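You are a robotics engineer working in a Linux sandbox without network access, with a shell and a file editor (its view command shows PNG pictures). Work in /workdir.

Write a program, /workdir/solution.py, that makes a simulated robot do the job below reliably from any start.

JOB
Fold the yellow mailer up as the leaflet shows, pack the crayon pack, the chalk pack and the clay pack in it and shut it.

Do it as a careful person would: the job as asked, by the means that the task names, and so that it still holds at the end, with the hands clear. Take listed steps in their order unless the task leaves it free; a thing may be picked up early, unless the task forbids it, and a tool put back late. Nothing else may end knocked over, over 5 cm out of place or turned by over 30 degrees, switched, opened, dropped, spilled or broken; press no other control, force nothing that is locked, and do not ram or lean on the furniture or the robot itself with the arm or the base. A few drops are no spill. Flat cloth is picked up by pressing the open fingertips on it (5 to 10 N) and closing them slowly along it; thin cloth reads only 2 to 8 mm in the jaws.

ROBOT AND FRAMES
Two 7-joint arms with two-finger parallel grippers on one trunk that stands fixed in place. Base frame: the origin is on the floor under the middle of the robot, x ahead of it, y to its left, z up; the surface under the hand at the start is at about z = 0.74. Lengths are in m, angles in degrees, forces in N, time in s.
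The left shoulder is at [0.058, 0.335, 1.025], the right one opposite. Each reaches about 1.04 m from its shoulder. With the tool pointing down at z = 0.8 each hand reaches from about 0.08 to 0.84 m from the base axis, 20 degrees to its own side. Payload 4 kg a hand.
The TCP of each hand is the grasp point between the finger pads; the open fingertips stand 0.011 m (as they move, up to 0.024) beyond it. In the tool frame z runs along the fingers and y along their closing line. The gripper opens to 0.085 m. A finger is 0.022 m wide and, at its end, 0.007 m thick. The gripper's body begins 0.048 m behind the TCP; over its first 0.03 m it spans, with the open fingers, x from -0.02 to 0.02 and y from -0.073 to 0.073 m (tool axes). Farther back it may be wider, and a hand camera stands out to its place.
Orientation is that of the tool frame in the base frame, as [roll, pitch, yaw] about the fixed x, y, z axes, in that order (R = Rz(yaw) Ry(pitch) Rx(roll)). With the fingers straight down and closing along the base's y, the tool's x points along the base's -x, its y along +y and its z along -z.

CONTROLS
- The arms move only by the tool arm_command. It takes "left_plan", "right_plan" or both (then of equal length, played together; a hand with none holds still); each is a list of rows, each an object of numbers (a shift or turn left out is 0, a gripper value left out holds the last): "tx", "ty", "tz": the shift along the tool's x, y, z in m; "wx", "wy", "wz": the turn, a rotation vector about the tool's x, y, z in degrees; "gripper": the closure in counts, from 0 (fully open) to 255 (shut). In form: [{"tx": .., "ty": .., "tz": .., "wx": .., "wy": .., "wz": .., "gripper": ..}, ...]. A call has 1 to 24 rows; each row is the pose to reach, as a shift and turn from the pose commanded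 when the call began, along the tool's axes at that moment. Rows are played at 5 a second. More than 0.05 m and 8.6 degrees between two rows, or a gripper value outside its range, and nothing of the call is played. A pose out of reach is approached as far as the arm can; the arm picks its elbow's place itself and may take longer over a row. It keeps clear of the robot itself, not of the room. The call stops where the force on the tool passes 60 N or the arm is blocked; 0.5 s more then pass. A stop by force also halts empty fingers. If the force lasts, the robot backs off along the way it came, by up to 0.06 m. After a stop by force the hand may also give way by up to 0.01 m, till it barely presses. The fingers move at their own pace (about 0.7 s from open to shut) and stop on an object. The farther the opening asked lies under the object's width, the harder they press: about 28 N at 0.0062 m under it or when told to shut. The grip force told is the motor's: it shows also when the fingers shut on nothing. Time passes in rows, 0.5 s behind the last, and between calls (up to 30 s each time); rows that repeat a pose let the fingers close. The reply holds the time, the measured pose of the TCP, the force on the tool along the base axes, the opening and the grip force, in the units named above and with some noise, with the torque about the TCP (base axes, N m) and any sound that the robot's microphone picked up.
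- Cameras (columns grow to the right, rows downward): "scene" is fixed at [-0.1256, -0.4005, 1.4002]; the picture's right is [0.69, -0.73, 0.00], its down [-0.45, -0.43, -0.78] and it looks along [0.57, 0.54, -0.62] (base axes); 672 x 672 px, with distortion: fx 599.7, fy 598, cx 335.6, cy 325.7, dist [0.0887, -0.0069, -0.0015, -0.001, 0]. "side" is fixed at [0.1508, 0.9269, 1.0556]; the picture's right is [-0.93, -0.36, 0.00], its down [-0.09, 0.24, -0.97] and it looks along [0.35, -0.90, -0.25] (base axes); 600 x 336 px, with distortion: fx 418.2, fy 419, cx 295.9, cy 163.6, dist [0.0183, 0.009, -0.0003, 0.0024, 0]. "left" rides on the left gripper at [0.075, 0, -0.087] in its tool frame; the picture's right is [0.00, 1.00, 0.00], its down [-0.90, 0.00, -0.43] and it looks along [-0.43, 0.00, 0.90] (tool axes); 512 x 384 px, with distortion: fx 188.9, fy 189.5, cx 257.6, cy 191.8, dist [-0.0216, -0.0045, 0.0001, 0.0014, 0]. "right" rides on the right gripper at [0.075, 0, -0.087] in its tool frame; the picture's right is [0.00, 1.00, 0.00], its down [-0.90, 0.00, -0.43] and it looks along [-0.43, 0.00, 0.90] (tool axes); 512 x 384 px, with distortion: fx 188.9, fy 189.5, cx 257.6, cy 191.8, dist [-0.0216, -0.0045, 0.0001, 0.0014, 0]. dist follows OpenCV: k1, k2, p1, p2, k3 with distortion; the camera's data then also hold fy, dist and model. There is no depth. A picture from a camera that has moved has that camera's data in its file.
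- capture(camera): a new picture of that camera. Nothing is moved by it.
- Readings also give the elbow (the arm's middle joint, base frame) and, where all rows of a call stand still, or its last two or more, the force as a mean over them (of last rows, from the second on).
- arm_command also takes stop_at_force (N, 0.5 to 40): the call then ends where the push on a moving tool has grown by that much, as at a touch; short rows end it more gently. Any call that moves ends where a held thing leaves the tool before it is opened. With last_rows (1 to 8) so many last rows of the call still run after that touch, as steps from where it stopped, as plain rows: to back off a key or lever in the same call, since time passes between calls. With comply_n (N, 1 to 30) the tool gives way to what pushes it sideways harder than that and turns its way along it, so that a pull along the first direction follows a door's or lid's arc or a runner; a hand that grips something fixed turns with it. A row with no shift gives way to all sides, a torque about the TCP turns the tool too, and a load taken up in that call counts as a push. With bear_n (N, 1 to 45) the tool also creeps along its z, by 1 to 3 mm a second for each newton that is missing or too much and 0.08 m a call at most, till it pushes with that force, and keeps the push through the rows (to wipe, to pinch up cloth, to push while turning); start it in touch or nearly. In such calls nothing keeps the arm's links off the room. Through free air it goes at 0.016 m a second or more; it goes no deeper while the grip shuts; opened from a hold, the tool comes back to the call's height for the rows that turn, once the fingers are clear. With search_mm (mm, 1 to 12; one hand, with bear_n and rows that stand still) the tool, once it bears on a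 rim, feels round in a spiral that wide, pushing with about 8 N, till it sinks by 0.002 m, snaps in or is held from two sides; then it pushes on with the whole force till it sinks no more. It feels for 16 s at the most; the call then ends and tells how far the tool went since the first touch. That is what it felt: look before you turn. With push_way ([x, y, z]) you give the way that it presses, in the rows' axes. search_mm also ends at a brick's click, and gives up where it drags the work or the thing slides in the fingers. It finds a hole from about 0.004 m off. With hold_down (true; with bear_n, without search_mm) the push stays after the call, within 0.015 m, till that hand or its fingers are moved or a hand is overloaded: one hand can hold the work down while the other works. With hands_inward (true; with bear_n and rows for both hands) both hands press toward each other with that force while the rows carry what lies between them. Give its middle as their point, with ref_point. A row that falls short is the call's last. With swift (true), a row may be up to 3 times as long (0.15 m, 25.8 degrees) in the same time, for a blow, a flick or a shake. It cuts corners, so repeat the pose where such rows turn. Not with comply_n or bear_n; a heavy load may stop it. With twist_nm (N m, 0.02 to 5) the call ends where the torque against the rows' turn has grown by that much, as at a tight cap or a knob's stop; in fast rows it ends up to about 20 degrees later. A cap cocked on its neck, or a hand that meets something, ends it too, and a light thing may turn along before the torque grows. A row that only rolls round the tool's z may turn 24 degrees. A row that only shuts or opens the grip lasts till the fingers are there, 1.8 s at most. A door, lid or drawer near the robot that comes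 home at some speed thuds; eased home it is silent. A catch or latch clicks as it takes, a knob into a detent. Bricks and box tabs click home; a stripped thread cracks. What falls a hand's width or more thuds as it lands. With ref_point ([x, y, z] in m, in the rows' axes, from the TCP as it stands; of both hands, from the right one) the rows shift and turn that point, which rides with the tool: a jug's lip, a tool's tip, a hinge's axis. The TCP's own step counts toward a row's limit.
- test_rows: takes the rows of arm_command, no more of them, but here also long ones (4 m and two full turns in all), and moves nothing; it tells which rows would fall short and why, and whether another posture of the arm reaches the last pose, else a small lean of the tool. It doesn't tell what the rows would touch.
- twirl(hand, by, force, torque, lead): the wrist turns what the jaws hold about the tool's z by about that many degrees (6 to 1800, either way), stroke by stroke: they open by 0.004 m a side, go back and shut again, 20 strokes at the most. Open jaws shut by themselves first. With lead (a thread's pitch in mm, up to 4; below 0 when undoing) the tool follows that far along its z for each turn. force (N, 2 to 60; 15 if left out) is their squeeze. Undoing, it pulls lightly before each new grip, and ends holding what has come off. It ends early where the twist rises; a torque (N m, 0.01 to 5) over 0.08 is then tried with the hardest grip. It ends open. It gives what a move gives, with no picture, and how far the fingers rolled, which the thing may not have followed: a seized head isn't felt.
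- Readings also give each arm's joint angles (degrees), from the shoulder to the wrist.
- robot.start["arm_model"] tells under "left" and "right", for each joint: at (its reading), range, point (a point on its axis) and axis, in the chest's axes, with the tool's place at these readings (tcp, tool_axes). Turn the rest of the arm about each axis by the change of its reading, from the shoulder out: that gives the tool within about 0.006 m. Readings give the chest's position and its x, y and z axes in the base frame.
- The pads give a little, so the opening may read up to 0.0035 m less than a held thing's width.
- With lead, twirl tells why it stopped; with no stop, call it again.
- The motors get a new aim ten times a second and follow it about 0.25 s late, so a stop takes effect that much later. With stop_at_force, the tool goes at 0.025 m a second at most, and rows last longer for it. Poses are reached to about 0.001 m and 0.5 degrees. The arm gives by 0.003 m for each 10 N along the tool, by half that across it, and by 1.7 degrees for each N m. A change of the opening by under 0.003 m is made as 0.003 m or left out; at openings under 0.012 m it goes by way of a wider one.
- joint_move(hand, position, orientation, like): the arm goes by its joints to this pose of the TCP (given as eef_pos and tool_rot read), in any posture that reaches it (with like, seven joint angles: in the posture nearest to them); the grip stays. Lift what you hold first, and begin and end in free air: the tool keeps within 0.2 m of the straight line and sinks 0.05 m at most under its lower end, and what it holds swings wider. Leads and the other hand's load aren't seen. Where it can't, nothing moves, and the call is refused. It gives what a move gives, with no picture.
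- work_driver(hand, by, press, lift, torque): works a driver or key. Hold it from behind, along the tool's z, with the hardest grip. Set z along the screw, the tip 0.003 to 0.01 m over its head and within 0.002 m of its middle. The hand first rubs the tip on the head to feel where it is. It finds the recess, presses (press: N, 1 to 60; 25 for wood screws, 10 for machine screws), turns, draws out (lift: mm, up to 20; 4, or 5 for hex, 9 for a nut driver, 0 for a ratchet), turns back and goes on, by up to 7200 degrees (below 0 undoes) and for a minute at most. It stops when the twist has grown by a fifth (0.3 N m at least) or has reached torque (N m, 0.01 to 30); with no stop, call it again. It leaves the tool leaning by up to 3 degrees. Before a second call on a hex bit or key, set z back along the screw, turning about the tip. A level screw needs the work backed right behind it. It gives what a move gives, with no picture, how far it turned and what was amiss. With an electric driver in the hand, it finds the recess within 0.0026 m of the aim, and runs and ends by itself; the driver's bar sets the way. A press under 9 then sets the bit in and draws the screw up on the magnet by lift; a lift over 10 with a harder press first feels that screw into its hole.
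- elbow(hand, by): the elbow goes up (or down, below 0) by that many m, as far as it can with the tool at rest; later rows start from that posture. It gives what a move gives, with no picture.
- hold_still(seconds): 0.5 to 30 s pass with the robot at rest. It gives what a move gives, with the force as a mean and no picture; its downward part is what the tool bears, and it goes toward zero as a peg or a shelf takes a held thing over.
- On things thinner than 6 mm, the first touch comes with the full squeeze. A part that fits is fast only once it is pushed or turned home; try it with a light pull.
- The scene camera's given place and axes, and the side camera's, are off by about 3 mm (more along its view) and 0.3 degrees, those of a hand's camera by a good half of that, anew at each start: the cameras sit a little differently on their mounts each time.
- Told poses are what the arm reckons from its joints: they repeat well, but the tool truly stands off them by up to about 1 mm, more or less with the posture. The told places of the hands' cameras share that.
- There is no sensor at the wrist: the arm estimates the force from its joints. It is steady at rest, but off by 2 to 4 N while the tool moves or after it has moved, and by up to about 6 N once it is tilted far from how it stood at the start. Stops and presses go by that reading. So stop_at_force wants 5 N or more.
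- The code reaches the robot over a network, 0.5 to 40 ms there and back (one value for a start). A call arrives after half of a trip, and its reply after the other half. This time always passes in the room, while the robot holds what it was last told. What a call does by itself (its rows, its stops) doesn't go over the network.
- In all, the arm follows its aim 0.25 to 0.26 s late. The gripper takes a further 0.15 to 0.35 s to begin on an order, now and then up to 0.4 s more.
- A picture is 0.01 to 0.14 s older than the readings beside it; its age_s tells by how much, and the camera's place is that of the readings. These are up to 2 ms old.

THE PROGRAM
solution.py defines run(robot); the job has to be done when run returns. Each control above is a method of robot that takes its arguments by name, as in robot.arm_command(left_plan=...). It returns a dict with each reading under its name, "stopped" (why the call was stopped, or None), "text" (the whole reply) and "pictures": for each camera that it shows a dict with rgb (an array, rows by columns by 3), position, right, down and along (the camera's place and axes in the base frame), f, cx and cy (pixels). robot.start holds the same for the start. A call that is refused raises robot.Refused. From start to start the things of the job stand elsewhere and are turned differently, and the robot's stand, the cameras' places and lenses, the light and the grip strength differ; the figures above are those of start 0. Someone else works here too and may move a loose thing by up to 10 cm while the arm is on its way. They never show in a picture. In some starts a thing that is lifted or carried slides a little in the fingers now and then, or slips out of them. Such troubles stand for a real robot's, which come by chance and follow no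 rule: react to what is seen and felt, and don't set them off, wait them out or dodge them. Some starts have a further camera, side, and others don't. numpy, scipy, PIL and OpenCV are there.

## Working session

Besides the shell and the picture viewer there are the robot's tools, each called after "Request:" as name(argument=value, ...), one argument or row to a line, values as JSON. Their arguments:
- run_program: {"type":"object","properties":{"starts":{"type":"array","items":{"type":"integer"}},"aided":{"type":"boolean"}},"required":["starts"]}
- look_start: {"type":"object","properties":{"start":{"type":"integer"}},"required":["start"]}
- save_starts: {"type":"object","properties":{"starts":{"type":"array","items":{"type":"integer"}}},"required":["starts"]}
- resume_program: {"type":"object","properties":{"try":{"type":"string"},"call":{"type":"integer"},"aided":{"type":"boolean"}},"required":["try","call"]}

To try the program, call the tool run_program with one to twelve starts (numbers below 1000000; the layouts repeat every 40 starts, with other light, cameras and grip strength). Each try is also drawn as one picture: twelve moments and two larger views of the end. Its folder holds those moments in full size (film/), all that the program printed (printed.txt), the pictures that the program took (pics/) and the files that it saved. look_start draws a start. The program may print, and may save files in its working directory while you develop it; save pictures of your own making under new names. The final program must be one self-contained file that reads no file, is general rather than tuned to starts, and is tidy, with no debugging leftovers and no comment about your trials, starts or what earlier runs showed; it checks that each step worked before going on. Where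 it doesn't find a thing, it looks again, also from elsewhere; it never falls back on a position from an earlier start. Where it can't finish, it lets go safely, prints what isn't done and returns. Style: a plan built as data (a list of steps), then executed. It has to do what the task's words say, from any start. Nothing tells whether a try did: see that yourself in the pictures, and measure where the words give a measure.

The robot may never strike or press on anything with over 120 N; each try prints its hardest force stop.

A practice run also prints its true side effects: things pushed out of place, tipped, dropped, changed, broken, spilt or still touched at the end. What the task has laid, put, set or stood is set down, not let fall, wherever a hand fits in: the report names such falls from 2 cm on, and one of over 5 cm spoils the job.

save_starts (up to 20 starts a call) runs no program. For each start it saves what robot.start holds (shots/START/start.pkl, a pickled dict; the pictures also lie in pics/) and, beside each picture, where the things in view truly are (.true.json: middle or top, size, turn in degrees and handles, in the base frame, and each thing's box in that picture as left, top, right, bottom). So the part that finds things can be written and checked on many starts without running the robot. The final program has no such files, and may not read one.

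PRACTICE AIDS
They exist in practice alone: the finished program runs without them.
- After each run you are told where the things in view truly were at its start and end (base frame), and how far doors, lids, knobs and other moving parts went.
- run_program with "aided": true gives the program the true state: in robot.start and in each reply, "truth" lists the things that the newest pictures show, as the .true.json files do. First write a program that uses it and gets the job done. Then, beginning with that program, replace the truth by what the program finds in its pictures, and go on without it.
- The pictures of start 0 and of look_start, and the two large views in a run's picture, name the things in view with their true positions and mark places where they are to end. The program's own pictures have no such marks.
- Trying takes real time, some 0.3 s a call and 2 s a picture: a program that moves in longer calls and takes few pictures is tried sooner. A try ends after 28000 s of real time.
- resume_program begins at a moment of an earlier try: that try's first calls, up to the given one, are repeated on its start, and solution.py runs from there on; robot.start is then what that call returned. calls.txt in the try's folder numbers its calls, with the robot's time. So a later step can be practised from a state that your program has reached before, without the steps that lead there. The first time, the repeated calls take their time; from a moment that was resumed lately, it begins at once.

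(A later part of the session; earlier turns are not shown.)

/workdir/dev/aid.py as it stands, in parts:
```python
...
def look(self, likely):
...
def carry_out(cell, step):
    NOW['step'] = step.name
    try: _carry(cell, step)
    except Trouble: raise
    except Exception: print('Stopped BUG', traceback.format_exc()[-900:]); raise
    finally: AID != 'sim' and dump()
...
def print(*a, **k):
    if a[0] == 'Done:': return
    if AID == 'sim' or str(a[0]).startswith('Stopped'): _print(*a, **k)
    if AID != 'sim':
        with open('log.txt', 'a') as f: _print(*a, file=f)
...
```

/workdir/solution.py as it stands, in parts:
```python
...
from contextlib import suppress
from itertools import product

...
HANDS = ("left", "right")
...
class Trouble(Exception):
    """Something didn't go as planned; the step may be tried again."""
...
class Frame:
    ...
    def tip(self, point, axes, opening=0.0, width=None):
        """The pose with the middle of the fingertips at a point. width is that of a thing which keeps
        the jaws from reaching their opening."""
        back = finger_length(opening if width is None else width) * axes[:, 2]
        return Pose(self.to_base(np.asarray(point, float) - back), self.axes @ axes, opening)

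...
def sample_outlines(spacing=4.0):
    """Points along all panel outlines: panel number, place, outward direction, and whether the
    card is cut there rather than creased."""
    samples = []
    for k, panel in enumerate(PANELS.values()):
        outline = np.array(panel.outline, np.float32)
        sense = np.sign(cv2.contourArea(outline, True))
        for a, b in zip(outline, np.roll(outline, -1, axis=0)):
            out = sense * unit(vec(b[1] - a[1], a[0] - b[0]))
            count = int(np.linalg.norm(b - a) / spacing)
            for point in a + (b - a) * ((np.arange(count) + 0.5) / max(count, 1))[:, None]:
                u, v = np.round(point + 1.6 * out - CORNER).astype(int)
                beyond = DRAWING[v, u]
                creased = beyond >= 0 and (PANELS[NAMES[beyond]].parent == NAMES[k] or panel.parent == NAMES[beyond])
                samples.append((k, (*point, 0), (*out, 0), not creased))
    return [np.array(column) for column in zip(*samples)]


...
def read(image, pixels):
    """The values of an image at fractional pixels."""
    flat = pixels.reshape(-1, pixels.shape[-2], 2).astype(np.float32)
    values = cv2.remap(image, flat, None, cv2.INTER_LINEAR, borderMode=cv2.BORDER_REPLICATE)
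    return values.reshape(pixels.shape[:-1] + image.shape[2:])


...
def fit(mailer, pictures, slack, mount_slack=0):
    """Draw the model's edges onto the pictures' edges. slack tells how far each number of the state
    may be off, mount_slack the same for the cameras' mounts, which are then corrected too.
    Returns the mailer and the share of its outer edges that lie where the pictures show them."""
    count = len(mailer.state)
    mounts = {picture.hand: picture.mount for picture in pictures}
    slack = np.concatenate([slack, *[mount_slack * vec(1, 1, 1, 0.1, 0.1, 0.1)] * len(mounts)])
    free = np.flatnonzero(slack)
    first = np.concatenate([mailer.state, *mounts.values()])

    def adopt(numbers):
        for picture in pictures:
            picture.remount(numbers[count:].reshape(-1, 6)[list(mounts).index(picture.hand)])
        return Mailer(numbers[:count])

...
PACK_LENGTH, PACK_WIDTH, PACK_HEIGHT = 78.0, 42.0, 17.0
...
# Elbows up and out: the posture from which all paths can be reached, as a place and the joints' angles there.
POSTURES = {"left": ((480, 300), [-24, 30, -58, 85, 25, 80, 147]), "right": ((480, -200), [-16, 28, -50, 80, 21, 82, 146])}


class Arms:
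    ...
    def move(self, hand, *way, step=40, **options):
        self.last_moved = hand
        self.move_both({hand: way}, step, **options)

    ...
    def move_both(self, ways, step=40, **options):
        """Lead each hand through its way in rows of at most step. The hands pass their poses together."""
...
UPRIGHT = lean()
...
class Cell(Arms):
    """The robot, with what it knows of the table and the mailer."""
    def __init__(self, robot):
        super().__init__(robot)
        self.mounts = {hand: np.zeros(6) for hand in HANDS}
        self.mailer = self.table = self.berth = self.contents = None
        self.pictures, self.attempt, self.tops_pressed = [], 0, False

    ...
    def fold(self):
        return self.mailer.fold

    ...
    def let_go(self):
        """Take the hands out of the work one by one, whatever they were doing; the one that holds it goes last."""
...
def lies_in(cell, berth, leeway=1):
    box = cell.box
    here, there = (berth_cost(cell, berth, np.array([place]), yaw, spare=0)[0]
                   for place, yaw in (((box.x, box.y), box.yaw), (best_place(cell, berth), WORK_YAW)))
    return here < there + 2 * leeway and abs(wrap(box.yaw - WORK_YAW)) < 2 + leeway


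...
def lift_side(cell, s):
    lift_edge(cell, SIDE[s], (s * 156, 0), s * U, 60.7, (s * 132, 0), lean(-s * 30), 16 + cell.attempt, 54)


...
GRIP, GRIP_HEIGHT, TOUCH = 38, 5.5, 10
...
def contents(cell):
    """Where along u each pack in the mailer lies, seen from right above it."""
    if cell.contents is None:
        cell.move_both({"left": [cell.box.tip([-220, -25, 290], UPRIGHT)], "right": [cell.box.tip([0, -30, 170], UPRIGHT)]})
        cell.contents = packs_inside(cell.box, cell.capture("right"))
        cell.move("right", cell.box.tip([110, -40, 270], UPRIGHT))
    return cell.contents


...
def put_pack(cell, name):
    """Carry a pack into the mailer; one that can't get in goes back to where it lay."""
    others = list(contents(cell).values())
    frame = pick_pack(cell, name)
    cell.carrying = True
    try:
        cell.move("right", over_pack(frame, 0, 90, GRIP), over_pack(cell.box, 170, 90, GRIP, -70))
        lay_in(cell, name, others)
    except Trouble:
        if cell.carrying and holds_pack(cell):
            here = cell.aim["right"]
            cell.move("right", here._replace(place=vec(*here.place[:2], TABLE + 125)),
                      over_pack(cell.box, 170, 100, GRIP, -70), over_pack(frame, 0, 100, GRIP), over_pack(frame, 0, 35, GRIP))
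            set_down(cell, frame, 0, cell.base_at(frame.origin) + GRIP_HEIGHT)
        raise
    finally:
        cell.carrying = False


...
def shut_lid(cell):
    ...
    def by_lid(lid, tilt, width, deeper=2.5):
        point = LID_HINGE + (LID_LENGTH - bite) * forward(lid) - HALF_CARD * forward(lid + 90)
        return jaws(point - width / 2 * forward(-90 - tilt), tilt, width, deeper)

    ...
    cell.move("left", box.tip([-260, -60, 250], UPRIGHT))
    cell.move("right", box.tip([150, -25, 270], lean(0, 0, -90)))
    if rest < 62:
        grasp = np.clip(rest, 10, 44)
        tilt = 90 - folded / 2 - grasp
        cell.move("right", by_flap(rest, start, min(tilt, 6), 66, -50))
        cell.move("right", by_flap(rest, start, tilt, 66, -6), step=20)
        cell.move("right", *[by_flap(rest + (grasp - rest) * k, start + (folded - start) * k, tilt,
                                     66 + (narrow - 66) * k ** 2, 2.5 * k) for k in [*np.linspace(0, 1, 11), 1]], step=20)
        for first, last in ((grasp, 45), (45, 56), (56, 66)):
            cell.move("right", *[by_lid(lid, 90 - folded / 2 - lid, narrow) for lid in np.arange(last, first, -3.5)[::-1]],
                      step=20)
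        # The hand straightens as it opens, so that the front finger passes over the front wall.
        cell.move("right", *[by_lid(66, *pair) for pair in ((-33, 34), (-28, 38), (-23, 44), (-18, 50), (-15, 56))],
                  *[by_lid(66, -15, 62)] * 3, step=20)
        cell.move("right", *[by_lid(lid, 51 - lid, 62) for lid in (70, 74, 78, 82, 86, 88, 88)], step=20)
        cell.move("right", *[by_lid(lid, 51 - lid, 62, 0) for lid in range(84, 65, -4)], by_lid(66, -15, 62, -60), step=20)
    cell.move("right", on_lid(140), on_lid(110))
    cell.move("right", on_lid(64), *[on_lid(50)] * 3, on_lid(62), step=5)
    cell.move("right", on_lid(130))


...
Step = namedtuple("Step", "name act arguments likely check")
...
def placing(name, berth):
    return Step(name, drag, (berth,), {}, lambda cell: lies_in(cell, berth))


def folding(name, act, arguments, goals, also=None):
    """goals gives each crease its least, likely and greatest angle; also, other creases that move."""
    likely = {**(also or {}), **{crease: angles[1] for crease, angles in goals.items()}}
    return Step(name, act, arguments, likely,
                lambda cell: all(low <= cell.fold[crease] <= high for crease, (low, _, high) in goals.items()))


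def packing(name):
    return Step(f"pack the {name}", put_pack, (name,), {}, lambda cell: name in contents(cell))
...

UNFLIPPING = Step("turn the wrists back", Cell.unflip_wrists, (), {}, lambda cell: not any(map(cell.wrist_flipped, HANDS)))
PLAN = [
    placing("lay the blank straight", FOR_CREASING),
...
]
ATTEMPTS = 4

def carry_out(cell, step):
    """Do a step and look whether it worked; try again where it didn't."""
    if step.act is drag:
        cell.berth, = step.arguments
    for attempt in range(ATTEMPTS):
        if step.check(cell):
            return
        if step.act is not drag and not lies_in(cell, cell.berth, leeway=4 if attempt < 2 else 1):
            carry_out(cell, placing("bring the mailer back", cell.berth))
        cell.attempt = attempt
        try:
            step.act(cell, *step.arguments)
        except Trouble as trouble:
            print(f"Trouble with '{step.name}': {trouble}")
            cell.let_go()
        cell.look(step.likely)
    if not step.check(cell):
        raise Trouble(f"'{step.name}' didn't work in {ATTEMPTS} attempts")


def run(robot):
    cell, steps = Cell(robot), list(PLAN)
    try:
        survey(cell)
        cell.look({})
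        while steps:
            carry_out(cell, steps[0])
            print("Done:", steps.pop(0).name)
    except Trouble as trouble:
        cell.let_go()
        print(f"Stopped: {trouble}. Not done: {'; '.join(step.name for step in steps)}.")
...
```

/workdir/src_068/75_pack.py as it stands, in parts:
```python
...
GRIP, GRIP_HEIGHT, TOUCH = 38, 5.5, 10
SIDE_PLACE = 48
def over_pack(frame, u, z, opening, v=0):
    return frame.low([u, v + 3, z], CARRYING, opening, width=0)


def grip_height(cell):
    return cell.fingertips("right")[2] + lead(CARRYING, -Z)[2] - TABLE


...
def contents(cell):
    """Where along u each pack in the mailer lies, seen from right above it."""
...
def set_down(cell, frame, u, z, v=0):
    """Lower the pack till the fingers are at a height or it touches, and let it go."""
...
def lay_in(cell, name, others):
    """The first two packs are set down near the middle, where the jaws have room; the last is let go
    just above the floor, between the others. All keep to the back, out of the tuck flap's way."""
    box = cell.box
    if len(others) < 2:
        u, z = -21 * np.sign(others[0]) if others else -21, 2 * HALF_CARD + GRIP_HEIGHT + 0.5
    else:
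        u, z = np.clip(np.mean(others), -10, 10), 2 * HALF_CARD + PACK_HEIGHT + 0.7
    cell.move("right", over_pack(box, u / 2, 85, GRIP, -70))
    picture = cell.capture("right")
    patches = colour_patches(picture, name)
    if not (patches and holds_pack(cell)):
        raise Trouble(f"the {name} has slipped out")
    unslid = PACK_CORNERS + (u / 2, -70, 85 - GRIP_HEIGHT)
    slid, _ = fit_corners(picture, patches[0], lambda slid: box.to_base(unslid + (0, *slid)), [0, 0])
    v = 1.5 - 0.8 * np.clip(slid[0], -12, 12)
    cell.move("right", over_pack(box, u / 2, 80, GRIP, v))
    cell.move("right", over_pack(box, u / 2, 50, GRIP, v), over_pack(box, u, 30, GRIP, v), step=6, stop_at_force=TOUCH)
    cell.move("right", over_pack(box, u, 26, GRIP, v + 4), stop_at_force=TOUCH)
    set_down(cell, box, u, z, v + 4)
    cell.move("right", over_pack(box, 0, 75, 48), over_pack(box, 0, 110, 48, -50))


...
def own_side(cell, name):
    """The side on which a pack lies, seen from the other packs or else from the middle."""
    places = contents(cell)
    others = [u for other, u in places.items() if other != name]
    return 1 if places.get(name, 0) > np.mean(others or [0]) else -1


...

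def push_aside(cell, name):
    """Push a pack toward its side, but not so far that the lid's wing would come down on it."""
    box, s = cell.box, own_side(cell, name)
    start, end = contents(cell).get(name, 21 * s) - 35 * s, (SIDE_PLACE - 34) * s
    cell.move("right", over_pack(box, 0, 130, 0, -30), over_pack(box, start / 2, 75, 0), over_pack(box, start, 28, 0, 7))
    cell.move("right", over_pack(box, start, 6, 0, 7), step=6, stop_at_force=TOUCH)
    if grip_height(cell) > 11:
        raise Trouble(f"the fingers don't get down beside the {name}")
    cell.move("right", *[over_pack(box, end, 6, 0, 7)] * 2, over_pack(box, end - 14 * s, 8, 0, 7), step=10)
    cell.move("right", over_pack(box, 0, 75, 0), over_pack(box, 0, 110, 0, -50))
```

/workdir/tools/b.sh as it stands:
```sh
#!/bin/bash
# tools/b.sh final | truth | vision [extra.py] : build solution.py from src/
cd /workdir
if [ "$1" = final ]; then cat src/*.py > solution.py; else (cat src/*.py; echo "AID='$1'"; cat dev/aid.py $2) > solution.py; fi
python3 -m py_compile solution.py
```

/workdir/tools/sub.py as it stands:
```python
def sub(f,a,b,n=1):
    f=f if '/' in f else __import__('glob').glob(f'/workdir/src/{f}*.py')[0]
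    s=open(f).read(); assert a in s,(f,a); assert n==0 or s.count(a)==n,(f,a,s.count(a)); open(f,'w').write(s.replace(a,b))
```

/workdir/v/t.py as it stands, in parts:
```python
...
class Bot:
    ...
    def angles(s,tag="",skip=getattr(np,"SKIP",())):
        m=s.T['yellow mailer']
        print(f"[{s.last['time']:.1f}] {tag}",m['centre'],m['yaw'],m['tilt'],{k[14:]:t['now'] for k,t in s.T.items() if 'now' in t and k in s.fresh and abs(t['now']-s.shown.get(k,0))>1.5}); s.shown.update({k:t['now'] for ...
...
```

```bash
cd /workdir; cat > /tmp/e3.py <<'EOF'
exec(open('tools/sub.py').read())
s=open('src/75_pack.py').read()
a=s.index('def push_aside')
s=s[:a]+'''def push_aside(cell, name):
    """Push a pack toward its side, but not so far that the lid's wing would come down on it. Between two
    packs, only the narrow tips of the fingers need to get in."""
    box, s = cell.box, own_side(cell, name)
    start, end = contents(cell).get(name, 21 * s) - 35 * s, (SIDE_PLACE - 34) * s

    def at(u, z, v=6):
        return over_pack(box, u, z, 0, v)

    cell.move("right", at(0, 130, -30), at(start / 2, 75, 0), at(start, 28))
    cell.move("right", at(start, 6), step=6, stop_at_force=TOUCH)
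    if grip_height(cell) > PACK_HEIGHT - 1:
        raise Trouble(f"the fingers don't get down beside the {name}")
    cell.move("right", *[at(end, 6)] * 2, at(end - 14 * s, 8), step=10)
    cell.move("right", at(0, 75, 0), at(0, 110, -50))
'''
open('src/75_pack.py','w').write(s)
sub('75','GRIP, v + 4), stop','GRIP, v + 3), stop')
sub('75','set_down(cell, box, u, z, v + 4)','set_down(cell, box, u, z, v + 3)')
sub('90','''    """goals gives each crease its least, likely and greatest angle; also, other creases that move."""
    likely = {**(also or {}), **{crease: angles[1] for crease, angles in goals.items()}}
    return Step(name, act, arguments, likely,
                lambda cell: all(low <= cell.fold[crease] <= high for crease, (low, _, high) in goals.items()))
''','''    """goals gives each crease its least, likely and greatest angle; also, other creases that move.
    Pictures tell an angle to some degrees only, so each attempt made lowers the least by one."""
    def check(cell):
        return all(low - cell.attempts <= cell.fold[crease] <= high for crease, (low, _, high) in goals.items())

    return Step(name, act, arguments, {**(also or {}), **{crease: goal[1] for crease, goal in goals.items()}}, check)
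''')
sub('90','''    for attempt in range(ATTEMPTS):
        if step.check(cell):
            return
        if step.act is not drag and not lies_in(cell, cell.berth, leeway=4 if attempt < 2 else 1):
            carry_out(cell, placing("bring the mailer back", cell.berth))
        cell.attempt = attempt
        try:
            step.act(cell, *step.arguments)
        except Trouble as trouble:
            print(f"Trouble with '{step.name}': {trouble}")
            cell.let_go()
        cell.look(step.likely)
    if not step.check(cell):
        raise Trouble(f"'{step.name}' didn't work in {ATTEMPTS} attempts")
''','''    for attempts in count():
        cell.attempts = attempts
        if step.check(cell):
            return
        if attempts == MOST_ATTEMPTS:
            raise Trouble(f"'{step.name}' didn't work in {attempts} attempts")
        if step.act is not drag and not lies_in(cell, cell.berth, leeway=4 if attempts < 2 else 1):
            carry_out(cell, placing("bring the mailer back", cell.berth))
            cell.attempts = attempts
        try:
            step.act(cell, *step.arguments)
        except Trouble as trouble:
            print(f"Trouble with '{step.name}': {trouble}")
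            cell.let_go()
        cell.look(step.likely)
''')
sub('90','ATTEMPTS = 4','MOST_ATTEMPTS = 5')
sub('10','from itertools import product','from itertools import count, product')
sub('60','cell.attempt,','cell.attempts,',3)
sub('50','self.attempt,','self.attempts,')
sub('20','''            count = int(np.linalg.norm(b - a) / spacing)
            for point in a + (b - a) * ((np.arange(count) + 0.5) / max(count, 1))[:, None]:''','''            parts = int(np.linalg.norm(b - a) / spacing)
            for point in a + (b - a) * ((np.arange(parts) + 0.5) / max(parts, 1))[:, None]:''')
sub('30','    count = len(mailer.state)\n','    size = len(mailer.state)\n')
sub('30','numbers[count:]','numbers[size:]'); sub('30','numbers[:count]','numbers[:size]')
EOF
python3 /tmp/e3.py; grep -n "attempt\b\|count" src/*.py dev/aid.py | cut -c1-140; tools/b.sh final; awk 'length>120{print FILENAME":"FNR": "length}' src/*.py; python3 - <<'EOF'
import ast,re
src=open('/workdir/solution.py').read(); t=ast.parse(src)
names=[n.name for n in ast.walk(t) if isinstance(n,(ast.FunctionDef,ast.ClassDef))]+[x.id for n in t.body if isinstance(n,ast.Assign) for tg in n.targets for x in ast.walk(tg) if isinstance(x,ast.Name)]
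print('unused top:',[n for n in set(names) if len(re.findall(r'\b'+n+r'\b',src))<2])
for f in ast.walk(t):
    if isinstance(f,ast.FunctionDef):
        st={x.id for x in ast.walk(f) if isinstance(x,ast.Name) and isinstance(x.ctx,ast.Store)}|{a.arg for a in f.args.args}
        ld={x.id for x in ast.walk(f) if isinstance(x,ast.Name) and isinstance(x.ctx,ast.Load)}
        u=st-ld-{'_','self'}
        if u: print(f.name,u)
L=src.split('\n')
for i,l in enumerate(L):
    if re.match(r'(def|class|# ---)',l) and i>2 and not (L[i-1]==''and L[i-2]=='') and not L[i-2].startswith('# ---'): print('spacing',i+1,l[:60])
EOF
```

```text
src/10_base.py:11:from itertools import count, product
src/50_cell.py:5:MOST_LAG = 30.0  # an arm that stays much farther behind its aim counts as blocked
src/90_plan.py:14:    Pictures tell an angle to some degrees only, so each attempt made lowers the least by one."""
src/90_plan.py:70:    for attempts in count():
src/40_arms.py:6: 123
src/75_pack.py:23: 124
src/75_pack.py:119: 126
src/80_lid.py:87: 122
src/80_lid.py:89: 123
src/80_lid.py:95: 123
src/90_plan.py:29: 123
unused top: ['run']
spacing 459 class TableMap:
spacing 1314 # ----------------------------------------------------------
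```

```bash
cd /workdir; cat > /tmp/e4.py <<'EOF'
exec(open('tools/sub.py').read())
import glob
sub('40','''POSTURES = {"left": ((480, 300), [-24, 30, -58, 85, 25, 80, 147]), "right": ((480, -200), [-16, 28, -50, 80, 21, 82, 146])}''',
'''POSTURES = {"left": ((480, 300), [-24, 30, -58, 85, 25, 80, 147]),
            "right": ((480, -200), [-16, 28, -50, 80, 21, 82, 146])}''')
sub('75','''        cell.move_both({"left": [cell.box.tip([-220, -25, 290], UPRIGHT)], "right": [cell.box.tip([0, -30, 170], UPRIGHT)]})
''','''        cell.move_both({"left": [cell.box.tip([-220, -25, 290], UPRIGHT)],
                        "right": [cell.box.tip([0, -30, 170], UPRIGHT)]})
''')
sub('75','''                      over_pack(cell.box, 170, 100, GRIP, -70), over_pack(frame, 0, 100, GRIP), over_pack(frame, 0, 35, GRIP))
''','''                      over_pack(cell.box, 170, 100, GRIP, -70), *[over_pack(frame, 0, z, GRIP) for z in (100, 35)])
''')
sub('80','''                                     66 + (narrow - 66) * k ** 2, 2.5 * k) for k in [*np.linspace(0, 1, 11), 1]], step=20)
''','''                                     66 + (narrow - 66) * k ** 2, 2.5 * k)
                             for k in [*np.linspace(0, 1, 11), 1]], step=20)
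''')
sub('80','''            cell.move("right", *[by_lid(lid, 90 - folded / 2 - lid, narrow) for lid in np.arange(last, first, -3.5)[::-1]],
                      step=20)
''','''            cell.move("right", *[by_lid(lid, 90 - folded / 2 - lid, narrow)
                                 for lid in np.arange(last, first, -3.5)[::-1]], step=20)
''')
sub('80','''        cell.move("right", *[by_lid(lid, 51 - lid, 62, 0) for lid in range(84, 65, -4)], by_lid(66, -15, 62, -60), step=20)
''','''        cell.move("right", *[by_lid(lid, 51 - lid, 62, 0) for lid in range(84, 65, -4)],
                  by_lid(66, -15, 62, -60), step=20)
''')
sub('90','''UNFLIPPING = Step("turn the wrists back", Cell.unflip_wrists, (), {}, lambda cell: not any(map(cell.wrist_flipped, HANDS)))''',
'''UNFLIPPING = Step("turn the wrists back", Cell.unflip_wrists, (), {},
                  lambda cell: not any(map(cell.wrist_flipped, HANDS)))''')
sub('90','''    except Trouble as trouble:
        cell.let_go()
        print(f"Stopped''','''    except Exception as trouble:
        cell.let_go()
        print(f"Stopped''')
sub('90','''def run(robot):
''','''def run(robot):
    """Work through the plan. Whatever ends it early, the hands let go."""
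''')
sub('34','class TableMap:','# ---------------------------------------------------------------- the table and the packs\n\nclass TableMap:')
F=sorted(glob.glob('src/*.py'))
for f in F:
    s=open(f).read().strip('\n')+('\n\n\n' if f!=F[-1] else '\n'); open(f,'w').write(s)
EOF
python3 /tmp/e4.py; tools/b.sh final; awk 'length>120{print FILENAME":"FNR": "length}' solution.py; wc -l solution.py; sed -n '/^def pinch_ears/,/^def over_top/p;/^def lay_in/,/^def put_pack/p' solution.py; tail -42 solution.py
```

```text
1522 solution.py
def pinch_ears(cell, s):
    """Take both ears of a side by their tips and draw them down, which stands the front and back walls
    upright. The grip is light, for the ears have to slide toward each other in it. The hand keeps its hold."""
    box, hand = cell.box, SIDE[s]

    def at(z, opening=1.7):
        return box.tip([s * 90, 0.5, z], lean(0, -10), opening)

    def height():
        return cell.fingertips(hand)[2] - TABLE

    cell.move(hand, at(130, 22), at(65, 22))
    cell.move(hand, at(21, 22), step=20)
    cell.move(hand, *[at(21)] * 7)
    walls = (cell.fold["front wall"] + cell.fold["back wall"]) / 2
    goal, z = height() - (86 - walls) / 1.15, 17
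    for _ in range(8):
        if height() - goal < 0.8 or cell.felt(hand)[2] > 48:
            break
        z -= np.clip(height() - goal, 1.5, 5)
        cell.move(hand, at(z), step=2)
    if abs(s * box.to_local(cell.fingertips(hand))[0] - 90) > 4.5:
        raise Trouble("the ears have buckled sideways")
    return [at(height() - 1), *[at(height() - 1, 20)] * 5, at(70, 20), at(130, 20)]


def over_top(box, s, z):
def lay_in(cell, name, others):
    """The first two packs are set down near the middle, where the jaws have room; the last is let go
    just above the floor, between the others. All keep to the back, out of the tuck flap's way."""
    box = cell.box
    if len(others) < 2:
        u, z = -21 * np.sign(others[0]) if others else -21, 2 * HALF_CARD + GRIP_HEIGHT + 0.5
    else:
        u, z = np.clip(np.mean(others), -10, 10), 2 * HALF_CARD + PACK_HEIGHT + 0.7
    cell.move("right", over_pack(box, u / 2, 85, GRIP, -70))
    picture = cell.capture("right")
    patches = colour_patches(picture, name)
    if not (patches and holds_pack(cell)):
        raise Trouble(f"the {name} has slipped out")
    unslid = PACK_CORNERS + (u / 2, -70, 85 - GRIP_HEIGHT)
    slid, _ = fit_corners(picture, patches[0], lambda slid: box.to_base(unslid + (0, *slid)), [0, 0])
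    v = 1.5 - 0.8 * np.clip(slid[0], -12, 12)
    cell.move("right", over_pack(box, u / 2, 80, GRIP, v))
    cell.move("right", over_pack(box, u / 2, 50, GRIP, v), over_pack(box, u, 30, GRIP, v), step=6, stop_at_force=TOUCH)
    cell.move("right", over_pack(box, u, 26, GRIP, v + 3), stop_at_force=TOUCH)
    set_down(cell, box, u, z, v + 3)
    cell.move("right", over_pack(box, 0, 75, 48), over_pack(box, 0, 110, 48, -50))


def put_pack(cell, name):
    pushing("chalk pack"),
    packing("clay pack"),
    UNFLIPPING,
    folding("fold the tuck flap", fold_tuck, (), {"tuck flap": (48, 58, 90)}, {"lid": 0}),
    Step("shut the lid", shut_lid, (), {"lid": 91, "tuck flap": 88}, lambda cell: lid_angle(cell) > 86),
]
MOST_ATTEMPTS = 5


def carry_out(cell, step):
    """Do a step and look whether it worked; try again where it didn't."""
    if step.act is drag:
        cell.berth, = step.arguments
    for attempts in count():
        cell.attempts = attempts
        if step.check(cell):
            return
        if attempts == MOST_ATTEMPTS:
            raise Trouble(f"'{step.name}' didn't work in {attempts} attempts")
        if step.act is not drag and not lies_in(cell, cell.berth, leeway=4 if attempts < 2 else 1):
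            carry_out(cell, placing("bring the mailer back", cell.berth))
            cell.attempts = attempts
        try:
            step.act(cell, *step.arguments)
        except Trouble as trouble:
            print(f"Trouble with '{step.name}': {trouble}")
            cell.let_go()
        cell.look(step.likely)


def run(robot):
    """Work through the plan. Whatever ends it early, the hands let go."""
    cell, steps = Cell(robot), list(PLAN)
    try:
        survey(cell)
        cell.look({})
        while steps:
            carry_out(cell, steps[0])
            print("Done:", steps.pop(0).name)
    except Exception as trouble:
        cell.let_go()
        print(f"Stopped: {trouble}. Not done: {'; '.join(step.name for step in steps)}.")
```

Request:
run_program(
  starts=[125,146,148,149,151,152,154,155,156,157,158,132],
)

```text
start 125: the program ran to its end; ended at 722 s after 459 calls; force stops 0; side effects: none; picture: runs/069_start125/film.png
truly, at the start (base frame, m): yellow mailer middle [0.426, 0.06, 0.741], turned -112.0 degrees; crayon pack middle [0.413, -0.281, 0.753], turned -74.0 degrees; yellow mailer inside top [0.43, 0.058, 0.743], turned -112.0 degrees; chalk pack middle [0.492, -0.264, 0.753], turned -83.0 degrees; clay pack middle [0.57, -0.247, 0.753], turned -75.0 degrees; yellow mailer front wall middle [0.353, 0.089, 0.741], turned to 0.0 degrees (shut 90.0, open 0.0); green plug middle [0.577, -0.427, 0.746], turned -90.0 degrees; yellow mailer right front ear middle [0.313, -0.015, 0.741], turned to -0.0 degrees (shut 90.0, open 0.0); green plug middle [0.577, -0.453, 0.746], turned -90.0 degrees; yellow mailer right outer wall middle [0.38, -0.054, 0.741], turned to -0.0 degrees (shut 90.0, open 0.0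); blue plug middle [0.577, -0.487, 0.746], turned -90.0 degrees; yellow mailer back wall middle [0.499, 0.03, 0.741], turned to -0.0 degrees (shut 90.0, open 0.0); yellow mailer right wall top middle [0.368, -0.085, 0.741], turned to -0.0 degrees (shut 90.0, open 0.0); blue plug middle [0.577, -0.513, 0.746], turned -90.0 degrees; yellow mailer right back ear middle [0.456, -0.072, 0.741], turned to 0.0 degrees (shut 90.0, open 0.0); art goods tray middle [0.492, -0.264, 0.747], turned -78.0 degrees
truly, at the end (base frame, m): yellow mailer middle [0.465, 0.132, 0.741], turned -94.0 degrees; crayon pack middle [0.474, 0.18, 0.751], turned -13.0 degrees; yellow mailer inside top [0.469, 0.132, 0.743], turned -94.0 degrees; chalk pack middle [0.466, 0.081, 0.751], turned 0.0 degrees; clay pack middle [0.468, 0.131, 0.751], turned -5.0 degrees; yellow mailer left wall top middle [0.472, 0.222, 0.8], turned to 94.1 degrees (shut 90.0, open 0.0); yellow mailer right wall top middle [0.458, 0.042, 0.8], turned to 93.8 degrees (shut 90.0, open 0.0); yellow mailer left lid wing middle [0.472, 0.213, 0.777], turned to 93.6 degrees (shut 90.0, open 0.0); yellow mailer right lid wing middle [0.46, 0.052, 0.777], turned to 93.4 degrees (shut 90.0, open 0.0); yellow mailer left outer wall middle [0.472, 0.226, 0.771], turned to 89.6 degrees (shut 90.0, open 0.0); yellow mailer left front ear middle [0.444, 0.224, 0.77], turned to 89.4 degrees (shut 90.0, open 0.0); yellow mailer left inner wall middle [0.471, 0.219, 0.771], turned to 85.2 degrees (shut 90.0, open 0.0); yellow mailer right outer wall middle [0.458, 0.039, 0.771], turned to 89.5 degrees (shut 90.0, open 0.0); yellow mailer right front ear middle [0.43, 0.045, 0.77], turned to 89.4 degrees (shut 90.0, open 0.0);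 yellow mailer right inner wall middle [0.459, 0.046, 0.771], turned to 85.5 degrees (shut 90.0, open 0.0); yellow mailer left back ear middle [0.499, 0.22, 0.769], turned to 89.4 degrees (shut 90.0, open 0.0)
truly, parts that move: yellow mailer front wall turns from 90 (shut) to 0 (open) degrees: 0 at the start, 0 to 145.3 on the way, 89.1 at the end; yellow mailer right front ear turns from 90 (shut) to 0 (open) degrees: -0 at the start, -22.1 to 172 on the way, 89.4 at the end; yellow mailer right outer wall turns from 90 (shut) to 0 (open) degrees: -0 at the start, -0.1 to 95.3 on the way, 89.5 at the end; yellow mailer back wall turns from 90 (shut) to 0 (open) degrees: -0 at the start, -0 to 144.4 on the way, 91.3 at the end; yellow mailer right wall top turns from 90 (shut) to 0 (open) degrees: -0 at the start, -0 to 102.9 on the way, 93.8 at the end; yellow mailer right back ear turns from 90 (shut) to 0 (open) degrees: 0 at the start, -14.8 to 172 on the way, 89.4 at the end; yellow mailer left inner wall turns from 90 (shut) to 0 (open) degrees: -0 at the start, -0.1 to 109.7 on the way, 85.2 at the end; yellow mailer left wall top turns from 90 (shut) to 0 (open) degrees: -0 at the start, -0 to 110.9 on the way, 94.1 at the end
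Done: lay the blank straight
Done: crease the right inner wall
Done: crease the left inner wall
Done: crease the tuck flap
Done: bring the front wall onto the table
Done: crease the front wall
Done: fold the front wall up
Done: bring the tuck flap within reach
Done: fold the back wall up
Done: bring the sides within reach
Done: fold the right front ear in
Done: fold the right back ear in
Done: fold the left front ear in
Done: fold the left back ear in
Done: push the walls upright
Done: roll the right side over
Done: lock the right side
Done: roll the left side over
Done: lock the left side
Done: press the sides' tops flat
Done: turn the wrists back
Done: bring the box near the packs
Done: fold the right wing in
Done: fold the left wing in
Done: pack the crayon pack
Done: push the crayon pack aside
Done: pack the chalk pack
Done: push the chalk pack aside
Done: pack the clay pack
Done: turn the wrists back
Done: fold the tuck flap
Done: shut the lid

start 146: the program ran to its end; ended at 738 s after 469 calls; force stops 0; side effects: none; picture: runs/069_start146/film.png
truly, at the start (base frame, m): yellow mailer middle [0.348, 0.149, 0.741], turned -90.0 degrees; crayon pack middle [0.288, -0.15, 0.753], turned -91.0 degrees; yellow mailer inside top [0.352, 0.149, 0.743], turned -90.0 degrees; chalk pack middle [0.368, -0.158, 0.753], turned -100.0 degrees; clay pack middle [0.448, -0.165, 0.753], turned -92.0 degrees; yellow mailer left lid wing middle [0.504, 0.251, 0.741], turned to 0.0 degrees (shut 90.0, open 0.0); yellow mailer lid middle [0.503, 0.148, 0.741], turned to -0.0 degrees (shut 90.0, open 0.0); yellow mailer left back ear middle [0.426, 0.26, 0.741], turned to 0.0 degrees (shut 90.0, open 0.0); yellow mailer back wall middle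 [0.427, 0.149, 0.741], turned to -0.0 degrees (shut 90.0, open 0.0); art goods tray middle [0.368, -0.158, 0.747], turned -95.0 degrees; yellow mailer tuck flap middle [0.577, 0.147, 0.741], turned to -0.0 degrees (shut 90.0, open 0.0); green plug middle [0.477, -0.327, 0.746], turned -90.0 degrees; mailer leaflet middle [0.721, 0.152, 0.873], turned -86.0 degrees; green plug middle [0.477, -0.353, 0.746], turned -90.0 degrees; green lead middle [0.591, -0.34, 0.743]; yellow mailer left outer wall middle [0.349, 0.272, 0.741], turned to -0.0 degrees (shut 90.0, open 0.0)
truly, at the end (base frame, m): yellow mailer middle [0.464, 0.132, 0.741], turned -95.0 degrees; crayon pack middle [0.473, 0.182, 0.751], turned -9.0 degrees; yellow mailer inside top [0.468, 0.132, 0.743], turned -95.0 degrees; chalk pack middle [0.465, 0.085, 0.751], turned 4.0 degrees; clay pack middle [0.467, 0.135, 0.751], turned -1.0 degrees; yellow mailer left wall top middle [0.472, 0.222, 0.8], turned to 94.2 degrees (shut 90.0, open 0.0); yellow mailer right wall top middle [0.457, 0.042, 0.8], turned to 94.0 degrees (shut 90.0, open 0.0); yellow mailer left lid wing middle [0.472, 0.212, 0.777], turned to 93.7 degrees (shut 90.0, open 0.0); yellow mailer right lid wing middle [0.459, 0.052, 0.777], turned to 93.5 degrees (shut 90.0, open 0.0); yellow mailer left outer wall middle [0.472, 0.225, 0.771], turned to 89.6 degrees (shut 90.0, open 0.0); yellow mailer right outer wall middle [0.457, 0.039, 0.771], turned to 89.6 degrees (shut 90.0, open 0.0); yellow mailer left inner wall middle [0.471, 0.218, 0.771], turned to 85.1 degrees (shut 90.0, open 0.0); yellow mailer left front ear middle [0.444, 0.224, 0.77], turned to 89.4 degrees (shut 90.0, open 0.0); yellow mailer right front ear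 middle [0.429, 0.045, 0.77], turned to 89.4 degrees (shut 90.0, open 0.0); yellow mailer right inner wall middle [0.458, 0.046, 0.771], turned to 85.3 degrees (shut 90.0, open 0.0); yellow mailer left back ear middle [0.499, 0.22, 0.769], turned to 89.4 degrees (shut 90.0, open 0.0)
truly, parts that move: yellow mailer left lid wing turns from 90 (shut) to 0 (open) degrees: 0 at the start, 0 to 172 on the way, 93.7 at the end; yellow mailer lid turns from 90 (shut) to 0 (open) degrees: -0 at the start, -12 to 91.5 on the way, 91.5 at the end; yellow mailer left back ear turns from 90 (shut) to 0 (open) degrees: 0 at the start, -16 to 172 on the way, 89.4 at the end; yellow mailer back wall turns from 90 (shut) to 0 (open) degrees: -0 at the start, -0 to 144.8 on the way, 91.3 at the end; yellow mailer tuck flap turns from 90 (shut) to 0 (open) degrees: -0 at the start, -0 to 125.7 on the way, 88.1 at the end; yellow mailer left outer wall turns from 90 (shut) to 0 (open) degrees: -0 at the start, -0.1 to 90.4 on the way, 89.6 at the end; yellow mailer left wall top turns from 90 (shut) to 0 (open) degrees: -0 at the start, -0 to 109.5 on the way, 94.2 at the end; yellow mailer left inner wall turns from 90 (shut) to 0 (open) degrees: -0 at the start, -0.1 to 109 on the way, 85.1 at the end
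Done: lay the blank straight
Done: crease the right inner wall
Done: crease the left inner wall
Done: crease the tuck flap
Done: bring the front wall onto the table
Done: crease the front wall
Done: fold the front wall up
Done: bring the tuck flap within reach
Done: fold the back wall up
Done: bring the sides within reach
Done: fold the right front ear in
Done: fold the right back ear in
Done: fold the left front ear in
Done: fold the left back ear in
Done: push the walls upright
Done: roll the right side over
Done: lock the right side
Done: roll the left side over
Done: lock the left side
Done: press the sides' tops flat
Done: turn the wrists back
Done: bring the box near the packs
Done: fold the right wing in
Done: fold the left wing in
Done: pack the crayon pack
Done: push the crayon pack aside
Done: pack the chalk pack
Done: push the chalk pack aside
Done: pack the clay pack
Done: turn the wrists back
Done: fold the tuck flap
Done: shut the lid

start 148: the program ran to its end; ended at 727 s after 473 calls; force stops 0; side effects: none; picture: runs/069_start148/film.png
truly, at the start (base frame, m): yellow mailer middle [0.506, 0.163, 0.741], turned -110.0 degrees; crayon pack middle [0.517, -0.156, 0.753], turned -82.0 degrees; yellow mailer inside top [0.51, 0.161, 0.743], turned -110.0 degrees; chalk pack middle [0.597, -0.15, 0.753], turned -91.0 degrees; clay pack middle [0.677, -0.145, 0.753], turned -83.0 degrees; yellow mailer back wall middle [0.58, 0.136, 0.741], turned to -0.0 degrees (shut 90.0, open 0.0); yellow mailer front wall middle [0.433, 0.189, 0.741], turned to 0.0 degrees (shut 90.0, open 0.0); yellow mailer left outer wall middle [0.548, 0.279, 0.741], turned to -0.0 degrees (shut 90.0, open 0.0); yellow mailer left back ear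 middle [0.616, 0.242, 0.741], turned to 0.0 degrees (shut 90.0, open 0.0); yellow mailer left front ear middle [0.471, 0.293, 0.741], turned to -0.0 degrees (shut 90.0, open 0.0); yellow mailer right outer wall middle [0.465, 0.047, 0.741], turned to -0.0 degrees (shut 90.0, open 0.0); yellow mailer right back ear middle [0.542, 0.032, 0.741], turned to 0.0 degrees (shut 90.0, open 0.0); yellow mailer left wall top middle [0.559, 0.31, 0.741], turned to -0.0 degrees (shut 90.0, open 0.0); yellow mailer right front ear middle [0.396, 0.084, 0.741], turned to -0.0 degrees (shut 90.0, open 0.0); yellow mailer lid middle [0.653, 0.111, 0.741], turned to -0.0 degrees (shut 90.0, open 0.0); yellow mailer right wall top middle [0.454, 0.016, 0.741], turned to -0.0 degrees (shut 90.0, open 0.0)
truly, at the end (base frame, m): yellow mailer middle [0.47, 0.131, 0.741], turned -95.0 degrees; crayon pack middle [0.477, 0.177, 0.751], turned -5.0 degrees; yellow mailer inside top [0.474, 0.131, 0.743], turned -95.0 degrees; chalk pack middle [0.47, 0.078, 0.751], turned 0.0 degrees; clay pack middle [0.472, 0.126, 0.751], turned -5.0 degrees; yellow mailer left wall top middle [0.478, 0.221, 0.8], turned to 94.2 degrees (shut 90.0, open 0.0); yellow mailer right wall top middle [0.462, 0.041, 0.8], turned to 93.9 degrees (shut 90.0, open 0.0); yellow mailer left lid wing middle [0.478, 0.211, 0.777], turned to 93.7 degrees (shut 90.0, open 0.0); yellow mailer right lid wing middle [0.464, 0.05, 0.777], turned to 93.3 degrees (shut 90.0, open 0.0); yellow mailer left outer wall middle [0.478, 0.224, 0.771], turned to 89.6 degrees (shut 90.0, open 0.0); yellow mailer left front ear middle [0.45, 0.223, 0.77], turned to 89.4 degrees (shut 90.0, open 0.0); yellow mailer left inner wall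 middle [0.477, 0.217, 0.771], turned to 85.1 degrees (shut 90.0, open 0.0); yellow mailer right outer wall middle [0.461, 0.038, 0.771], turned to 89.6 degrees (shut 90.0, open 0.0); yellow mailer right front ear middle [0.434, 0.044, 0.77], turned to 89.4 degrees (shut 90.0, open 0.0); yellow mailer right inner wall middle [0.462, 0.045, 0.771], turned to 85.4 degrees (shut 90.0, open 0.0); yellow mailer left back ear middle [0.505, 0.218, 0.769], turned to 89.4 degrees (shut 90.0, open 0.0)
truly, parts that move: yellow mailer back wall turns from 90 (shut) to 0 (open) degrees: -0 at the start, -0 to 144.5 on the way, 91.3 at the end; yellow mailer front wall turns from 90 (shut) to 0 (open) degrees: 0 at the start, 0 to 145.4 on the way, 89.1 at the end; yellow mailer left outer wall turns from 90 (shut) to 0 (open) degrees: -0 at the start, -0.1 to 90.4 on the way, 89.6 at the end; yellow mailer left back ear turns from 90 (shut) to 0 (open) degrees: 0 at the start, -14.9 to 172 on the way, 89.4 at the end; yellow mailer left front ear turns from 90 (shut) to 0 (open) degrees: -0 at the start, -22.3 to 172 on the way, 89.4 at the end; yellow mailer right outer wall turns from 90 (shut) to 0 (open) degrees: -0 at the start, -0.1 to 95.4 on the way, 89.6 at the end; yellow mailer right back ear turns from 90 (shut) to 0 (open) degrees: 0 at the start, -15 to 172 on the way, 89.4 at the end; yellow mailer left wall top turns from 90 (shut) to 0 (open) degrees: -0 at the start, -0 to 110.4 on the way, 94.2 at the end
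Done: lay the blank straight
Done: crease the right inner wall
Done: crease the left inner wall
Done: crease the tuck flap
Done: bring the front wall onto the table
Done: crease the front wall
Done: fold the front wall up
Done: bring the tuck flap within reach
Done: fold the back wall up
Done: bring the sides within reach
Done: fold the right front ear in
Done: fold the right back ear in
Done: fold the left front ear in
Done: fold the left back ear in
Done: push the walls upright
Done: roll the right side over
Done: lock the right side
Done: roll the left side over
Done: lock the left side
Done: press the sides' tops flat
Done: turn the wrists back
Done: bring the box near the packs
Done: fold the right wing in
Done: fold the left wing in
Done: pack the crayon pack
Done: push the crayon pack aside
Done: pack the chalk pack
Done: push the chalk pack aside
Done: pack the clay pack
Done: turn the wrists back
Done: fold the tuck flap
Done: shut the lid

start 149: the program ran to its end; ended at 724 s after 478 calls; force stops 0; side effects: none; picture: runs/069_start149/film.png
truly, at the start (base frame, m): yellow mailer middle [0.352, 0.211, 0.741], turned -81.0 degrees; crayon pack middle [0.293, -0.175, 0.753], turned -77.0 degrees; yellow mailer inside top [0.356, 0.212, 0.743], turned -81.0 degrees; chalk pack middle [0.372, -0.162, 0.753], turned -86.0 degrees; clay pack middle [0.45, -0.149, 0.753], turned -78.0 degrees; yellow mailer lid middle [0.506, 0.235, 0.741], turned to -0.0 degrees (shut 90.0, open 0.0); yellow mailer back wall middle [0.43, 0.223, 0.741], turned to -0.0 degrees (shut 90.0, open 0.0); yellow mailer tuck flap middle [0.578, 0.246, 0.741], turned to -0.0 degrees (shut 90.0, open 0.0); yellow mailer right lid wing middle [0.521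, 0.132, 0.741], turned to 0.0 degrees (shut 90.0, open 0.0); yellow mailer left lid wing middle [0.49, 0.337, 0.741], turned to 0.0 degrees (shut 90.0, open 0.0); yellow mailer right back ear middle [0.445, 0.113, 0.741], turned to 0.0 degrees (shut 90.0, open 0.0); yellow mailer left back ear middle [0.411, 0.333, 0.741], turned to 0.0 degrees (shut 90.0, open 0.0); mailer leaflet middle [0.739, 0.197, 0.873], turned -82.0 degrees; yellow mailer right outer wall middle [0.371, 0.09, 0.741], turned to -0.0 degrees (shut 90.0, open 0.0); yellow mailer left outer wall middle [0.334, 0.333, 0.741], turned to -0.0 degrees (shut 90.0, open 0.0); yellow mailer right wall top middle [0.376, 0.057, 0.741], turned to -0.0 degrees (shut 90.0, open 0.0)
truly, at the end (base frame, m): yellow mailer middle [0.464, 0.129, 0.741], turned -95.0 degrees; crayon pack middle [0.471, 0.179, 0.751], turned -4.0 degrees; yellow mailer inside top [0.468, 0.129, 0.743], turned -95.0 degrees; chalk pack middle [0.461, 0.08, 0.751], turned -8.0 degrees; clay pack middle [0.467, 0.13, 0.751], turned -5.0 degrees; yellow mailer left wall top middle [0.472, 0.219, 0.8], turned to 94.2 degrees (shut 90.0, open 0.0); yellow mailer right wall top middle [0.457, 0.039, 0.8], turned to 94.0 degrees (shut 90.0, open 0.0); yellow mailer left lid wing middle [0.473, 0.21, 0.777], turned to 93.4 degrees (shut 90.0, open 0.0); yellow mailer right lid wing middle [0.459, 0.049, 0.777], turned to 93.4 degrees (shut 90.0, open 0.0); yellow mailer left outer wall middle [0.472, 0.222, 0.771], turned to 89.6 degrees (shut 90.0, open 0.0); yellow mailer right outer wall middle [0.457, 0.036, 0.771], turned to 89.6 degrees (shut 90.0, open 0.0); yellow mailer left front ear middle [0.444, 0.221, 0.77], turned to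 89.4 degrees (shut 90.0, open 0.0); yellow mailer right front ear middle [0.429, 0.042, 0.77], turned to 89.4 degrees (shut 90.0, open 0.0); yellow mailer left inner wall middle [0.472, 0.215, 0.771], turned to 85.1 degrees (shut 90.0, open 0.0); yellow mailer right inner wall middle [0.457, 0.043, 0.771], turned to 85.3 degrees (shut 90.0, open 0.0); yellow mailer left back ear middle [0.499, 0.217, 0.769], turned to 89.4 degrees (shut 90.0, open 0.0)
truly, parts that move: yellow mailer lid turns from 90 (shut) to 0 (open) degrees: -0 at the start, -11.7 to 91.5 on the way, 91.5 at the end; yellow mailer back wall turns from 90 (shut) to 0 (open) degrees: -0 at the start, -0 to 145.4 on the way, 91.3 at the end; yellow mailer tuck flap turns from 90 (shut) to 0 (open) degrees: -0 at the start, -0 to 123.2 on the way, 88.1 at the end; yellow mailer right lid wing turns from 90 (shut) to 0 (open) degrees: 0 at the start, -2.7 to 172 on the way, 93.4 at the end; yellow mailer left lid wing turns from 90 (shut) to 0 (open) degrees: 0 at the start, 0 to 172 on the way, 93.4 at the end; yellow mailer right back ear turns from 90 (shut) to 0 (open) degrees: 0 at the start, -17.3 to 172 on the way, 89.4 at the end; yellow mailer left back ear turns from 90 (shut) to 0 (open) degrees: 0 at the start, -17.2 to 172 on the way, 89.4 at the end; yellow mailer right outer wall turns from 90 (shut) to 0 (open) degrees: -0 at the start, -0.1 to 96.8 on the way, 89.6 at the end
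Done: lay the blank straight
Done: crease the right inner wall
Done: crease the left inner wall
Done: crease the tuck flap
Done: bring the front wall onto the table
Done: crease the front wall
Done: fold the front wall up
Done: bring the tuck flap within reach
Done: fold the back wall up
Done: bring the sides within reach
Done: fold the right front ear in
Done: fold the right back ear in
Done: fold the left front ear in
Done: fold the left back ear in
Done: push the walls upright
Done: roll the right side over
Done: lock the right side
Done: roll the left side over
Done: lock the left side
Done: press the sides' tops flat
Done: turn the wrists back
Done: bring the box near the packs
Done: fold the right wing in
Done: fold the left wing in
Done: pack the crayon pack
Done: push the crayon pack aside
Done: pack the chalk pack
Done: push the chalk pack aside
Done: pack the clay pack
Done: turn the wrists back
Done: fold the tuck flap
Done: shut the lid

start 151: the program ran to its end; ended at 728 s after 488 calls; force stops 0; side effects: none; picture: runs/069_start151/film.png
truly, at the start (base frame, m): yellow mailer middle [0.429, 0.171, 0.741], turned -114.0 degrees; crayon pack middle [0.615, -0.183, 0.753], turned 95.0 degrees; yellow mailer inside top [0.432, 0.17, 0.743], turned -114.0 degrees; chalk pack middle [0.535, -0.185, 0.753], turned 86.0 degrees; clay pack middle [0.455, -0.186, 0.753], turned 94.0 degrees; yellow mailer left back ear middle [0.545, 0.241, 0.741], turned to 0.0 degrees (shut 90.0, open 0.0); art goods tray middle [0.535, -0.185, 0.747], turned 91.0 degrees; yellow mailer left wall top middle [0.493, 0.313, 0.741], turned to -0.0 degrees (shut 90.0, open 0.0); yellow mailer left inner wall middle [0.506, 0.342, 0.741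], turned to -0.0 degrees (shut 90.0, open 0.0); yellow mailer left outer wall middle [0.48, 0.283, 0.741], turned to -0.0 degrees (shut 90.0, open 0.0); yellow mailer left lid wing middle [0.613, 0.201, 0.741], turned to 0.0 degrees (shut 90.0, open 0.0); yellow mailer left front ear middle [0.405, 0.304, 0.741], turned to -0.0 degrees (shut 90.0, open 0.0); yellow mailer back wall middle [0.5, 0.139, 0.741], turned to -0.0 degrees (shut 90.0, open 0.0); yellow mailer lid middle [0.57, 0.107, 0.741], turned to -0.0 degrees (shut 90.0, open 0.0); green plug middle [0.577, -0.377, 0.746], turned -90.0 degrees; yellow mailer front wall middle [0.357, 0.204, 0.741], turned to 0.0 degrees (shut 90.0, open 0.0)
truly, at the end (base frame, m): yellow mailer middle [0.469, 0.132, 0.741], turned -96.0 degrees; crayon pack middle [0.476, 0.178, 0.751], turned 174.0 degrees; yellow mailer inside top [0.473, 0.131, 0.743], turned -96.0 degrees; chalk pack middle [0.467, 0.082, 0.751], turned 172.0 degrees; clay pack middle [0.472, 0.13, 0.751], turned 174.0 degrees; yellow mailer right wall top middle [0.46, 0.042, 0.8], turned to 94.1 degrees (shut 90.0, open 0.0); yellow mailer left wall top middle [0.478, 0.221, 0.8], turned to 94.0 degrees (shut 90.0, open 0.0); yellow mailer right lid wing middle [0.463, 0.051, 0.777], turned to 93.5 degrees (shut 90.0, open 0.0); yellow mailer left lid wing middle [0.478, 0.212, 0.777], turned to 93.7 degrees (shut 90.0, open 0.0); yellow mailer right outer wall middle [0.46, 0.039, 0.771], turned to 89.6 degrees (shut 90.0, open 0.0); yellow mailer left outer wall middle [0.478, 0.225, 0.771], turned to 89.6 degrees (shut 90.0, open 0.0); yellow mailer right front ear middle [0.432, 0.045, 0.77], turned to 89.4 degrees (shut 90.0, open 0.0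); yellow mailer right inner wall middle [0.461, 0.046, 0.771], turned to 85.2 degrees (shut 90.0, open 0.0); yellow mailer left front ear middle [0.45, 0.224, 0.77], turned to 89.4 degrees (shut 90.0, open 0.0); yellow mailer left inner wall middle [0.477, 0.218, 0.771], turned to 85.3 degrees (shut 90.0, open 0.0); yellow mailer right back ear middle [0.487, 0.039, 0.769], turned to 89.4 degrees (shut 90.0, open 0.0)
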